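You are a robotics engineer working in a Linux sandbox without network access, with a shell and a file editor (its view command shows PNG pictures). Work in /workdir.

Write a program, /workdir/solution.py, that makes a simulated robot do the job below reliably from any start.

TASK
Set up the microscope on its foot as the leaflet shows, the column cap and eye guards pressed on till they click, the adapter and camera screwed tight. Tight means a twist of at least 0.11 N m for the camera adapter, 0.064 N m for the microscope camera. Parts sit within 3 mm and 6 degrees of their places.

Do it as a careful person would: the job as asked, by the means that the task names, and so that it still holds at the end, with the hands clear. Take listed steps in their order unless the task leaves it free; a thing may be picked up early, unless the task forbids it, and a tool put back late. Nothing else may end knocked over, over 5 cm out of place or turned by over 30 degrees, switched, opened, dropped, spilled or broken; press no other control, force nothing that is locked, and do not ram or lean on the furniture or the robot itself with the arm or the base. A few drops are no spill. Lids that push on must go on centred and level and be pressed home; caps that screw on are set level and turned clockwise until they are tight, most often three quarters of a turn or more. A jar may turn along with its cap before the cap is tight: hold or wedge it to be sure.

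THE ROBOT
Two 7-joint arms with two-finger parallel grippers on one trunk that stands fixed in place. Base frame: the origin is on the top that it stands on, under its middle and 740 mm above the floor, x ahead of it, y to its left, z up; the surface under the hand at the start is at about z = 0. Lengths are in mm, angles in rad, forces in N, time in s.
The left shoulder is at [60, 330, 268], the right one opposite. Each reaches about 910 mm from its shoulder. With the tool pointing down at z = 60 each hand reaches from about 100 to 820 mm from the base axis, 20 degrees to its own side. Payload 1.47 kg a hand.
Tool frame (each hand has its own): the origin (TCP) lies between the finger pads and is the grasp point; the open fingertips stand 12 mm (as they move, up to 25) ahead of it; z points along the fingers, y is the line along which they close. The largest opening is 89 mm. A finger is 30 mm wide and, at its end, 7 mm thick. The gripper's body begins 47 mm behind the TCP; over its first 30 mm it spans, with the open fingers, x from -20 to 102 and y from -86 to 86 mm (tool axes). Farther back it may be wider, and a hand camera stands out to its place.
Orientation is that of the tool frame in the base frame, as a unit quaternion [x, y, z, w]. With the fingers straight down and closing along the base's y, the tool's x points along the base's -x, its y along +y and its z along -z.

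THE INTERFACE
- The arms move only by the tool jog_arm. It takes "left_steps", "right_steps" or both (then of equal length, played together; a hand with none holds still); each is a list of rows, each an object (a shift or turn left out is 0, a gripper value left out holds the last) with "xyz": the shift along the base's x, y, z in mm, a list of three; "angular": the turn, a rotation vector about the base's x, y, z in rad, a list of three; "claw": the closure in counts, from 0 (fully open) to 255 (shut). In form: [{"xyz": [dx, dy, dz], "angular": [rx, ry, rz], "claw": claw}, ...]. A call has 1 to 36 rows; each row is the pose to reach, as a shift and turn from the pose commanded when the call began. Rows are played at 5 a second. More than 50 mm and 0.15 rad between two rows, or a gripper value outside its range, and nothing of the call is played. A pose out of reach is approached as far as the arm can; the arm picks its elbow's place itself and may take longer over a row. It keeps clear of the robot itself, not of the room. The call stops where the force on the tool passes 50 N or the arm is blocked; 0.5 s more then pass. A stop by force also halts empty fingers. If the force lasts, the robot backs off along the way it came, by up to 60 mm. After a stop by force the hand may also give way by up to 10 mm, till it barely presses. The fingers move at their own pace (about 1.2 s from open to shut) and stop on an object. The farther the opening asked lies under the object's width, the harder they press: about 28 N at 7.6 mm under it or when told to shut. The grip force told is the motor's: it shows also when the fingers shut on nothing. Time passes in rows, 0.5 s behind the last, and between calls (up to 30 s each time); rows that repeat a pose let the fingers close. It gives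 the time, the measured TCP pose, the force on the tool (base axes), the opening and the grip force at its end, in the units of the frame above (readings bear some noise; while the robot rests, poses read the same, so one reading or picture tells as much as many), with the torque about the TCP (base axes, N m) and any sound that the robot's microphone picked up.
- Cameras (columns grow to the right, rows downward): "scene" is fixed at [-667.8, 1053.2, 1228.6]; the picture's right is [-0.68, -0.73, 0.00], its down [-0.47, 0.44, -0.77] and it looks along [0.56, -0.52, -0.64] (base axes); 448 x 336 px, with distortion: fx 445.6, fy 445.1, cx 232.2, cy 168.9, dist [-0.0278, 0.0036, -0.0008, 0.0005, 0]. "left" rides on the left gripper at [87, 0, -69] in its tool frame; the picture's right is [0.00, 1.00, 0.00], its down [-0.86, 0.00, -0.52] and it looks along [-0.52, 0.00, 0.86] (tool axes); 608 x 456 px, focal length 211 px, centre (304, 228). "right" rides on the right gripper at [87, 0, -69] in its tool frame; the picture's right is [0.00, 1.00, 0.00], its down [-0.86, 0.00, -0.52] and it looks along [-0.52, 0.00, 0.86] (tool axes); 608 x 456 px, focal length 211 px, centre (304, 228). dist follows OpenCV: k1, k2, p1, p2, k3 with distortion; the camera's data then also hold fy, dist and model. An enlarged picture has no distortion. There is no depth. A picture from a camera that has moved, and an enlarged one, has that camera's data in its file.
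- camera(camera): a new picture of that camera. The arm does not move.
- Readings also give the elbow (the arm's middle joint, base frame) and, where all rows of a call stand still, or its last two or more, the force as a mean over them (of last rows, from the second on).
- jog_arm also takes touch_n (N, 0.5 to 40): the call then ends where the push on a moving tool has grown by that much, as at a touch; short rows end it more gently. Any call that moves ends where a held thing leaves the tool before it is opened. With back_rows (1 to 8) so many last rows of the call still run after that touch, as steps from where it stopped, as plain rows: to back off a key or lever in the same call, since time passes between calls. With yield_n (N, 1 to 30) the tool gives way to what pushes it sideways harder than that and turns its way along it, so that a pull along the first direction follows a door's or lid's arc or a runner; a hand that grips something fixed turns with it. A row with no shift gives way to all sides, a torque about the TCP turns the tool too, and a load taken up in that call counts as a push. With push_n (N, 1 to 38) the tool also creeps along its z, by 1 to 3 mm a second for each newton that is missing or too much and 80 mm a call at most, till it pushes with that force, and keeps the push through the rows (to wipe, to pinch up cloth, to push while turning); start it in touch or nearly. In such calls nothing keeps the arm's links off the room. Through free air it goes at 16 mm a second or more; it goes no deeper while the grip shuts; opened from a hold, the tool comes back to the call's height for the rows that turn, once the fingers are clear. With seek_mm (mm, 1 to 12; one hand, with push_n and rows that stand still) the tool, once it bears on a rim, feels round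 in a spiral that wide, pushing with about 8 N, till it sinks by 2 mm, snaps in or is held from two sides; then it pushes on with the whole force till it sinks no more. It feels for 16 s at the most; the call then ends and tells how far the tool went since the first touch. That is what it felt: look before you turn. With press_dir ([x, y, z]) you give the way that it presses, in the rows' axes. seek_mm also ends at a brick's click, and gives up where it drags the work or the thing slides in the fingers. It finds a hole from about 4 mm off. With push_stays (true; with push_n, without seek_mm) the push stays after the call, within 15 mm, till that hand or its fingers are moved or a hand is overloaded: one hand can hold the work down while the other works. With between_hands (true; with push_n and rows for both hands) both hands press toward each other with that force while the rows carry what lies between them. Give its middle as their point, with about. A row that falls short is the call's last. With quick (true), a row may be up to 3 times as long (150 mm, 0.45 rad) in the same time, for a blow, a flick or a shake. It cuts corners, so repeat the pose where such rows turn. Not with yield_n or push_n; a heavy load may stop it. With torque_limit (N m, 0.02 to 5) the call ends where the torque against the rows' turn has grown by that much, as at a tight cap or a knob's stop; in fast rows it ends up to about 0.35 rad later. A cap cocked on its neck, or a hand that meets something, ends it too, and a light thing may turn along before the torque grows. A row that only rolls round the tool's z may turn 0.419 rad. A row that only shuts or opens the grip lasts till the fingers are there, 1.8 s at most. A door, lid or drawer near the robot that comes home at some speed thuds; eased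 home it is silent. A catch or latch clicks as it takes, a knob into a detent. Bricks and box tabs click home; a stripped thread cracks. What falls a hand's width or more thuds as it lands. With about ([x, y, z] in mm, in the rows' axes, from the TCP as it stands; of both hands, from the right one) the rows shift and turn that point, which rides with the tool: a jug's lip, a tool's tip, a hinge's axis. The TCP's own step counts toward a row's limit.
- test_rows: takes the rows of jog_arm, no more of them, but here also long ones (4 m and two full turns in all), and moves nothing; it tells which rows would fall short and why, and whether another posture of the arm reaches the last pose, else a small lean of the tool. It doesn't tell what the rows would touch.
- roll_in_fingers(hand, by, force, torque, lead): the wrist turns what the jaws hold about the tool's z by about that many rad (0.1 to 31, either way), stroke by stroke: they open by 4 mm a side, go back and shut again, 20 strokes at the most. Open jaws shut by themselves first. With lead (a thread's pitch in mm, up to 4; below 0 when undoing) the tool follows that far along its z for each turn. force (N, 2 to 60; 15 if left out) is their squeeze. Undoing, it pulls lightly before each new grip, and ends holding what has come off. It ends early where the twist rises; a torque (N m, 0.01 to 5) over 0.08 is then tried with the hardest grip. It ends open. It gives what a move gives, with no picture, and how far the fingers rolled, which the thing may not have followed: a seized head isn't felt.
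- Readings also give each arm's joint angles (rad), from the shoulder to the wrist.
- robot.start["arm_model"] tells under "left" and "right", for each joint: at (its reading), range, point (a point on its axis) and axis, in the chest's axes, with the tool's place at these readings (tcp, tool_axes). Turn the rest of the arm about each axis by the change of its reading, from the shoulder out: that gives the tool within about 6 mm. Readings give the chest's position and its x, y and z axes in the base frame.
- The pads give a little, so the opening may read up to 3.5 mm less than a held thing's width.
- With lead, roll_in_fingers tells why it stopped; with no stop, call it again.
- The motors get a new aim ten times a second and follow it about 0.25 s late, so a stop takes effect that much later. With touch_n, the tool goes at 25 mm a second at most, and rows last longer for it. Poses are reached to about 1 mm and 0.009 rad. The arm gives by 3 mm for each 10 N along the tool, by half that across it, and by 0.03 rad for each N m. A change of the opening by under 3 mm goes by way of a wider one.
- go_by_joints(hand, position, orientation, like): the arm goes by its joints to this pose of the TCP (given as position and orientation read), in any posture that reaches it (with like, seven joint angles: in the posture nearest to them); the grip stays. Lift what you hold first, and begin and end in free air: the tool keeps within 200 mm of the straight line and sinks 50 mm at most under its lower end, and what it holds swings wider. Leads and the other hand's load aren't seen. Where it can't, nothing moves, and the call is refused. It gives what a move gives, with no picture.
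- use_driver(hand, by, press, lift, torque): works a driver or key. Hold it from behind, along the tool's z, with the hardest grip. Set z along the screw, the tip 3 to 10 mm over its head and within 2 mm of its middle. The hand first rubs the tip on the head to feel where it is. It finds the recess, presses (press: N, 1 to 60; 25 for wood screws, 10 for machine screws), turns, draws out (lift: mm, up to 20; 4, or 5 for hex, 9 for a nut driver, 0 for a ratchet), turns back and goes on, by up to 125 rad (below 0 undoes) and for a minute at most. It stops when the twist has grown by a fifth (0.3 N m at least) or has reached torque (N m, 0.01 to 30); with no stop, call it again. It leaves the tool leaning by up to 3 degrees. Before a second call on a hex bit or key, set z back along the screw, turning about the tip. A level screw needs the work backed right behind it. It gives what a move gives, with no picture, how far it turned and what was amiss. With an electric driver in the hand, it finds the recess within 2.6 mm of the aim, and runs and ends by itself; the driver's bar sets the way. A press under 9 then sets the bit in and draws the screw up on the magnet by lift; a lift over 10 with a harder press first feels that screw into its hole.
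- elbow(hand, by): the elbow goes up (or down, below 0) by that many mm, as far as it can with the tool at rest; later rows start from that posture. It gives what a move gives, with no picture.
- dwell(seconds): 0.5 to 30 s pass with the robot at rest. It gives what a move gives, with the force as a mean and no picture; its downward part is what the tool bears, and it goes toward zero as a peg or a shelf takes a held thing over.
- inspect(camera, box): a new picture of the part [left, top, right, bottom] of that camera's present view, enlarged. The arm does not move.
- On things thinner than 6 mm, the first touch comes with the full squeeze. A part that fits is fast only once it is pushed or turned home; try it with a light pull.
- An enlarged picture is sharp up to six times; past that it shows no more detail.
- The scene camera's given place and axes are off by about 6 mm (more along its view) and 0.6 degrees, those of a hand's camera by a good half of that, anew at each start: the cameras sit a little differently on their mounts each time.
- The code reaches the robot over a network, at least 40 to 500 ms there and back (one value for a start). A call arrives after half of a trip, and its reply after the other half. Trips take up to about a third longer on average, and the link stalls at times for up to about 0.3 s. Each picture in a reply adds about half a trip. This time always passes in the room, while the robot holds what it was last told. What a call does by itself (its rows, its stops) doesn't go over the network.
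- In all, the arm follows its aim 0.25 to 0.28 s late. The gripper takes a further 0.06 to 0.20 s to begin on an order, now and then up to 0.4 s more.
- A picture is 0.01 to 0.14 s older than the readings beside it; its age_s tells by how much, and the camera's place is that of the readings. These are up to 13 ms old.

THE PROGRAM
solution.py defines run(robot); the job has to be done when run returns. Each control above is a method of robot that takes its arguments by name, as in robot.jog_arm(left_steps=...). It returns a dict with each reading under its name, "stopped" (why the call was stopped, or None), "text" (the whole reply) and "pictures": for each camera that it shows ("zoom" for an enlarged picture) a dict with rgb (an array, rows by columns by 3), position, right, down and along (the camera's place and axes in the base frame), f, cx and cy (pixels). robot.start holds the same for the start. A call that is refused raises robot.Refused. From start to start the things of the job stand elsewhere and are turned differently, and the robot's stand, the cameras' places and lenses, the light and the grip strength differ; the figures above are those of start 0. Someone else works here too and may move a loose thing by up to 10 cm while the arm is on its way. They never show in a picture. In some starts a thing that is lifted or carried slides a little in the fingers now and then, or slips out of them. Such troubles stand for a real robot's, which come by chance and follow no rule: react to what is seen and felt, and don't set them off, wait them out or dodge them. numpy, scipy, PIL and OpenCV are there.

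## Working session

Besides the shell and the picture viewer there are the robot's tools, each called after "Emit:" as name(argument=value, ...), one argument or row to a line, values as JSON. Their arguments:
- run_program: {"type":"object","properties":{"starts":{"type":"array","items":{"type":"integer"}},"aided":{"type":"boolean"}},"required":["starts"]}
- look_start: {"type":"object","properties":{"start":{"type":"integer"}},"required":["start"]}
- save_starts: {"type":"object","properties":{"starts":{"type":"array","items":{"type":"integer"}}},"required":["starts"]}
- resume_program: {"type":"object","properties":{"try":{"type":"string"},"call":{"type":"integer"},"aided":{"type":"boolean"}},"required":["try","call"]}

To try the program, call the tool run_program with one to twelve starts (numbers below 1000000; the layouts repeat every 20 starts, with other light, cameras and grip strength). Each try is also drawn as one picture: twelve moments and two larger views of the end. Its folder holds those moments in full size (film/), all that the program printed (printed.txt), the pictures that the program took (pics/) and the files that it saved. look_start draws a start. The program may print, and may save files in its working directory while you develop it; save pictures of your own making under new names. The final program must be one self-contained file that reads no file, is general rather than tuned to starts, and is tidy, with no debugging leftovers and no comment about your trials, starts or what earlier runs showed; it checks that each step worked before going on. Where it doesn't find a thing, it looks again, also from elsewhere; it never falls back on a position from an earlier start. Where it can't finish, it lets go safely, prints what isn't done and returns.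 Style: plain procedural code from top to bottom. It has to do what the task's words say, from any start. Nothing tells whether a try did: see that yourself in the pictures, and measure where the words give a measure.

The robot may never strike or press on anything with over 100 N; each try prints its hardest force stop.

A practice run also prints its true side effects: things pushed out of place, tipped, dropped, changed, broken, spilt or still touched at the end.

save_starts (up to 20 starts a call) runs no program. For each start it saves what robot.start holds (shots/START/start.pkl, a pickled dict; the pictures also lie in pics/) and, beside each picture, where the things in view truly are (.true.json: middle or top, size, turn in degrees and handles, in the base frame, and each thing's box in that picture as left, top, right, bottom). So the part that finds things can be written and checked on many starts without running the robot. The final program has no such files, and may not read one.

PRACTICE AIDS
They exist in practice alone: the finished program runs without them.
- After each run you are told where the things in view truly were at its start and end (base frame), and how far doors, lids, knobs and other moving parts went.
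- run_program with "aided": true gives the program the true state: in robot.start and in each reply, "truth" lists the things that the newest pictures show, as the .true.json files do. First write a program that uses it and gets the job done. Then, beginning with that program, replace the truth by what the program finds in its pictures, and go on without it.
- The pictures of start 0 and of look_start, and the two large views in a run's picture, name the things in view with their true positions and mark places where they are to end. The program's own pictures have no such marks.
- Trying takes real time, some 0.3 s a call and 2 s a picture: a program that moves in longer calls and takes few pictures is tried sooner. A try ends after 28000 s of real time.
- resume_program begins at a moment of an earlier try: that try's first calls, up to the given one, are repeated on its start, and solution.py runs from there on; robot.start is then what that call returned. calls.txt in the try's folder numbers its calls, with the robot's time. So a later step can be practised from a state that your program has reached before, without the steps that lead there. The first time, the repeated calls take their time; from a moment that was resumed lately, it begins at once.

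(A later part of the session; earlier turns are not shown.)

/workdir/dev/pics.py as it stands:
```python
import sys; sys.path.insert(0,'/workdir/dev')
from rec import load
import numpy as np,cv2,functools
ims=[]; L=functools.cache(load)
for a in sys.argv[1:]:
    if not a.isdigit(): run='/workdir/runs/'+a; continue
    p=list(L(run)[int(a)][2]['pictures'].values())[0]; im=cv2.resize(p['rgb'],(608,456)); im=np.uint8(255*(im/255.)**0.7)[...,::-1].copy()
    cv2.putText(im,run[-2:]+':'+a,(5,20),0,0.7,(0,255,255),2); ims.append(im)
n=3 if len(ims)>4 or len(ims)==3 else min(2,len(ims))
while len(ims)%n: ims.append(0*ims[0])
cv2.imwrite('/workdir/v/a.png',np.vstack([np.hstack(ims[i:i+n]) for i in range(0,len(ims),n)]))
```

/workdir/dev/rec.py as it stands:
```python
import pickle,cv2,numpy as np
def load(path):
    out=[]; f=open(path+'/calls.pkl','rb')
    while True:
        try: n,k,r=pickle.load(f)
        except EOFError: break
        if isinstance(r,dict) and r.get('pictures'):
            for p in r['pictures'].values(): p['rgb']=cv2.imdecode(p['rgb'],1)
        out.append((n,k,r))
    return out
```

Emit:
resume_program(
  try="021_start57",
  call=67,
  aided=true,
)

```text
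start 57: the program ran to its end; ended at 879 s after 266 calls; force stops 0; side effects: ms clamp is still touched; picture: runs/022_start57/film.png
truly, at the start (base frame, mm): microscope foot middle [367.0, 87.0, 39.0], turned -89.0 degrees; board clamp middle [591.0, 63.0, 8.0], turned 175.0 degrees; practice board middle [272.0, 305.0, 14.0], turned -90.0 degrees; spot lamp middle [481.0, 298.0, 34.0], turned 175.0 degrees; spot lamp middle [364.0, 364.0, 34.0], turned 156.0 degrees; microscope column middle [514.0, 478.0, 97.0], turned -23.0 degrees; spacer sleeve middle [371.0, 279.0, 18.0], turned 7.0 degrees; focus bracket middle [609.0, 234.0, 32.0], turned 159.0 degrees; zoom body middle [175.0, -81.0, 48.0], turned -44.0 degrees; prism head middle [466.0, -165.0, 35.0], turned 85.0 degrees; microscope eyepiece middle [170.0, 97.0, 25.0], turned 68.0 degrees; microscope eyepiece middle [314.0, -229.0, 25.0], turned 101.0 degrees; eye guard middle [131.0, -214.0, 7.0], turned -113.0 degrees; eye guard middle [363.0, -111.0, 7.0], turned 88.0 degrees; camera adapter middle [298.0, -381.0, 18.0], turned -108.0 degrees; microscope camera middle [482.0, -322.0, 20.0], turned 143.0 degrees
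truly, at the end (base frame, mm): microscope foot middle [367.0, 87.0, 39.0], turned -89.0 degrees; board clamp middle [500.0, 33.0, 275.0], turned 140.0 degrees; practice board middle [272.0, 305.0, 14.0], turned -90.0 degrees; spot lamp middle [481.0, 297.0, 34.0], turned 175.0 degrees; spot lamp middle [364.0, 364.0, 34.0], turned 156.0 degrees; microscope column middle [514.0, 478.0, 97.0], turned -23.0 degrees; spacer sleeve middle [372.0, 279.0, 18.0], turned 8.0 degrees; focus bracket middle [609.0, 234.0, 32.0], turned 159.0 degrees; zoom body middle [175.0, -81.0, 48.0], turned -44.0 degrees; prism head middle [466.0, -165.0, 35.0], turned 85.0 degrees; microscope eyepiece middle [169.0, 97.0, 25.0], turned 67.0 degrees; microscope eyepiece middle [314.0, -229.0, 25.0], turned 101.0 degrees; column cap middle [106.0, 233.0, 7.0], turned -46.0 degrees; eye guard middle [131.0, -214.0, 7.0], turned -113.0 degrees; eye guard middle [361.0, -110.0, 7.0], turned 89.0 degrees; camera adapter middle [297.0, -383.0, 18.0], turned -109.0 degrees
```

```bash
cd /workdir; cut -c1-260 runs/022_start57/log.txt | grep -v "seen\|gripped\|held \|elbow"; python dev/pics.py 022_start57 $(grep PICTURE runs/022_start57/log.txt | cut -d' ' -f1)
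```

```text
1 t173 travel left [362.5, -109.7, 100.6][-64.1, 0.0, 180.0] True None [0.26, -1.25, 3.2] [0.39, 0.44, 0.64, 1.93, -0.35, 0.88, 0.08]
9 t194 travel left [430.0, 0.0, 260.0][-0.0, -0.0, 90.0] True None [-0.1, 0.1, 0.2] [-0.12, 0.08, 0.37, 2.45, 1.77, 1.4, -0.98]
12 t208 B guard True True [1.58, -1.77, -1.64, 2.6, -0.38, 0.56, -1.31] 
13 t208 PICTURE guard
14 t208 TEST every row is in reach
16 t213 near True [1.2, 1.2, -43.3][-0.3, 0.2, -0.3] 26.21 
17 t215 shut 34.9 [-1.8, 0.2, 0.7] 
25 t241 travel left [362.7, -110.3, 61.1][-64.3, 0.3, -179.8] True None [1.21, -0.31, -0.2] [0.4, 0.53, 0.61, 1.95, -0.42, 0.79, 0.13]
28 t247 set down guard [360.9, -110.0, -0.3][25.7, 0.0, 0.1] stopped in row 12 (left hand): the force on the tool changed by as much as was asked; the commanded pose now lies on the row's line, as far along as the tool got
31 t256 travel left [124.1, 215.0, 105.6][-50.6, 30.0, -180.0] True None [-0.65, -0.69, -0.14] [0.41, -0.65, 0.62, 2.9, 0.34, 1.37, -0.22]
38 t274 travel left [430.0, 0.0, 260.0][-0.0, -0.0, 90.0] True None [-0.3, 0.3, -1.1] [0.31, 0.08, -0.07, 2.44, 1.78, 1.44, -0.97]
41 t288 B cap True True [1.56, -1.34, -1.55, 2.59, 0.42, 0.6, -1.9] 
42 t288 PICTURE cap
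43 t288 TEST every row is in reach
45 t292 near True [0.8, 1.5, -54.3][0.0, 0.2, 0.0] 36.24 
46 t294 shut 0.2 [-0.3, -5.8, 0.4] 
54 t323 travel left [124.3, 214.6, 65.7][-50.7, 30.0, -179.8] True None [-0.38, 2.14, 0.1] [0.38, -0.5, 0.7, 2.94, 0.35, 1.18, -0.2]
57 t328 set down cap [120.7, 217.0, 22.4][39.5, 0.4, 4.4] 
65 t353 travel right [370.9, 279.8, 107.9][97.6, 0.0, -180.0] True None [2.22, 0.19, 0.72] [0.63, 1.14, 1.02, 1.0, -0.9, 1.4, -0.26]
73 t373 travel right [430.0, 0.0, 260.0][0.0, 0.0, -90.0] True None [-0.2, 0.4, 0.3] [0.2, 0.08, 0.05, 2.44, 1.78, 1.43, -0.97]
77 t390 B sleeve True True [1.56, -1.78, -1.64, 2.6, -0.38, 0.57, -1.31] 
78 t390 PICTURE sleeve
79 t390 TEST every row is in reach
81 t394 near True [0.9, -0.1, -51.6][0.2, -0.1, 0.1] 33.16 
82 t396 shut 36.4 [-0.9, -0.5, -0.5] 
90 t422 travel right [370.8, 279.7, 68.1][97.7, 0.0, 179.8] True None [-0.99, 1.76, -2.39] [1.01, 0.96, 0.16, 1.08, -0.14, 1.12, -0.54]
93 t428 set down sleeve [372.6, 279.2, 0.2][-172.3, 0.0, 0.1] stopped in row 12 (right hand): the force on the tool changed by as much as was asked; the commanded pose now lies on the row's line, as far along as the tool got
97 t441 travel right [300.3, -381.0, 104.1][-7.7, 15.0, 180.0] True None [-0.93, -2.89, -0.01] [0.21, -0.38, -0.43, 2.74, -0.19, 1.03, 0.08]
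105 t463 travel right [430.0, 0.0, 260.0][0.0, 0.0, -90.0] True None [0.5, 2.1, 0.9] [1.32, 0.16, -1.09, 2.44, 1.84, 1.55, -0.93]
108 t477 B adapter True True [1.57, -1.34, -1.55, 2.58, 0.42, 0.6, -1.91] 
109 t477 PICTURE adapter
110 t477 TEST every row is in reach
118 t507 travel right [301.3, -381.2, 63.9][-7.6, 15.1, -179.9] True None [-1.03, 0.61, -0.2] [0.24, -0.26, -0.46, 2.79, -0.17, 0.86, 0.07]
121 t512 set down adapter [297.0, -383.0, 1.4][82.3, 0.0, -0.2] stopped in row 12 (right hand): the force on the tool changed by as much as was asked; the commanded pose now lies on the row's line, as far along as the tool got
125 t522 travel right [482.1, -321.2, 105.0][-126.7, 0.0, 180.0] True None [-0.43, -0.25, -0.78] [0.16, 0.03, -0.14, 2.4, 0.0, 0.71, 2.22]
132 t546 travel right [430.0, 0.0, 260.0][0.0, 0.0, -90.0] True None [0.2, -0.3, -0.5] [-0.58, 0.85, 0.85, 2.17, -1.71, -0.98, 1.92]
135 t559 B camera True True [0.9, 0.1, -1.04, 2.48, 1.51, 1.71, -2.54] 
136 t559 PICTURE camera
137 t559 TEST every row is in reach
145 t588 travel right [481.9, -321.7, 65.5][-126.9, -0.0, 179.7] True None [0.26, -1.57, -1.2] [-1.3, 0.55, 1.32, 2.36, -0.77, 0.8, 2.79]
148 t594 set down camera [483.2, -319.7, 0.3][-36.8, 0.1, 0.0] stopped in row 12 (right hand): the force on the tool changed by as much as was asked; the commanded pose now lies on the row's line, as far along as the tool got
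153 t606 travel right [169.5, 97.8, 112.4][7.8, 0.0, -180.0] True None [-0.26, -1.83, -2.12] [0.16, 0.2, 1.17, 2.31, -0.26, 0.77, 1.38]
162 t629 travel right [430.0, 0.0, 260.0][0.0, 0.0, -90.0] True None [0.3, 0.7, -0.4] [0.99, 0.1, -0.75, 2.45, 1.81, 1.49, -0.95]
165 t643 B eyepiece True True [0.3, 0.06, -0.45, 2.48, 1.47, 1.67, -2.54] 
166 t643 PICTURE eyepiece
167 t643 TEST every row is in reach
174 t670 travel right [168.8, 97.9, 72.4][7.8, -0.2, 179.8] True None [-0.25, 1.2, 4.35] [0.55, 0.22, 0.77, 2.33, -0.25, 0.68, 1.38]
177 t676 set down eyepiece [168.9, 96.9, 0.8][97.8, -0.1, -0.2] stopped in row 12 (right hand): the force on the tool changed by as much as was asked; the commanded pose now lies on the row's line, as far along as the tool got
183 t687 untangled right [238.4, -620.3, 400.1][-90.2, 0.2, -179.8] [-0.98, -0.43, -0.03, 1.96, -0.01, 1.61, 0.56]
185 t694 travel left [486.2, 298.4, 103.8][-4.7, 0.0, 180.0] True None [1.5, 1.46, -0.54] [-1.66, -0.43, 1.7, 2.34, 0.6, 0.83, -0.46]
193 t716 travel left [430.0, 0.0, 260.0][-0.0, -0.0, 90.0] True None [0.0, -2.8, 0.0] [-1.13, 1.41, 1.64, 2.53, 0.69, 0.19, -0.55]
196 t730 B lamp True True [1.58, -1.6, -1.6, 2.6, -0.06, 0.53, -1.56] 
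197 t730 PICTURE lamp
198 t730 TEST every row is in reach
205 t758 travel left [485.6, 298.3, 64.0][-4.5, 0.0, -179.7] True None [0.47, 1.79, 0.91] [-2.41, -0.18, 2.5, 2.4, 0.18, 0.61, -0.14]
208 t764 set down lamp [488.3, 296.7, 0.4][175.2, 0.2, 0.2] stopped in row 13 (left hand): the force on the tool changed by as much as was asked; the commanded pose now lies on the row's line, as far along as the tool got
212 t774 travel left [590.0, 63.4, 91.8][85.0, -0.0, -180.0] True None [-0.19, 1.06, 2.07] [-2.13, -0.67, 2.47, 1.66, 0.49, 0.99, 1.65]
222 t802 travel left [430.0, 0.0, 260.0][-0.0, -0.0, 90.0] True None [-0.2, 0.3, 1.2] [0.5, 0.63, -0.32, 2.16, -1.27, -1.65, 1.99]
225 t816 B clamp True True [1.62, -1.16, -1.52, 2.57, 0.74, 0.64, -2.14] 
226 t816 PICTURE clamp
227 t816 TEST every row is in reach
233 t837 travel left [589.9, 63.4, 51.7][85.1, 0.3, 179.7] False None [-90.88, -42.39, 208.4] [0.88, 0.26, -0.75, 2.08, -1.67, -0.88, 3.05]
235 t838 REFUSED go_by_joints it found no way there; nothing moved
236 t840 untangled left [499.0, 21.0, 263.2][36.3, 15.4, 128.0] [1.1, 0.33, -1.0, 2.08, -1.61, -0.96, 3.05]
238 t843 travel left [589.9, 63.4, 51.7][85.1, 0.3, 179.7] False None [-90.78, -42.19, 211.9] [1.22, 0.42, -1.17, 2.07, -1.55, -1.06, 3.05]
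240 t846 travel left [175.4, -80.4, 154.8][45.6, 0.0, -180.0] False None [318.05, 99.04, 107.71] [1.3, 0.47, -1.27, 2.09, -1.51, -1.11, 3.06]
242 t847 REFUSED go_by_joints it found no way there; nothing moved
243 t849 untangled left [493.0, 18.4, 265.4][36.2, 15.5, 128.4] [1.19, 0.35, -1.1, 2.08, -1.6, -0.99, 3.07]
245 t851 travel left [175.4, -80.4, 154.8][45.6, 0.0, -180.0] False None [316.75, 98.14, 110.31] [1.24, 0.38, -1.16, 2.09, -1.58, -1.02, 3.06]
245 t851 no take zoom
247 t854 travel left [442.8, -161.8, 110.8][-5.7, 0.0, -180.0] False None [49.36, 179.14, 156.07] [1.24, 0.38, -1.16, 2.08, -1.58, -1.02, 3.07]
249 t856 REFUSED go_by_joints it found no way there; nothing moved
250 t857 untangled left [491.6, 18.3, 267.3][36.0, 15.1, 128.0] [1.25, 0.37, -1.17, 2.09, -1.58, -1.01, 3.06]
252 t860 travel left [442.8, -161.8, 110.8][-5.7, 0.0, -180.0] False None [48.76, 180.04, 157.77] [1.25, 0.36, -1.17, 2.09, -1.58, -1.01, 3.06]
252 t860 no take head
254 t863 travel left [589.6, 184.0, 145.1][-21.2, -0.0, -180.0] False None [-97.7, -164.98, 123.18] [1.24, 0.36, -1.17, 2.09, -1.58, -1.02, 3.06]
256 t864 REFUSED go_by_joints it found no way there; nothing moved
257 t866 untangled left [490.2, 18.9, 280.8][35.3, 14.9, 126.9] [1.28, 0.35, -1.21, 2.09, -1.59, -1.03, 3.06]
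259 t869 travel left [589.6, 184.0, 145.1][-21.2, -0.0, -180.0] False None [-97.5, -160.18, 134.38] [1.32, 0.55, -1.36, 2.05, -1.49, -1.25, 3.06]
259 t869 no take bracket
261 t873 travel left [514.2, 478.4, 215.6][-25.2, 0.0, 180.0] False None [-19.17, -448.2, 64.91] [1.21, 0.45, -1.21, 2.02, -1.59, -1.17, 3.06]
263 t874 REFUSED go_by_joints it found no way there; nothing moved
264 t876 untangled left [494.9, 29.7, 280.5][32.4, 15.4, 127.7] [1.18, 0.42, -1.17, 2.02, -1.61, -1.14, 3.07]
266 t879 travel left [514.2, 478.4, 215.6][-25.2, 0.0, 180.0] False None [-15.07, -438.1, 64.61] [1.2, 0.58, -1.3, 1.97, -1.54, -1.33, 3.06]
266 t879 no take column
266 t879 END real 686 cpu 23 rss 180
```

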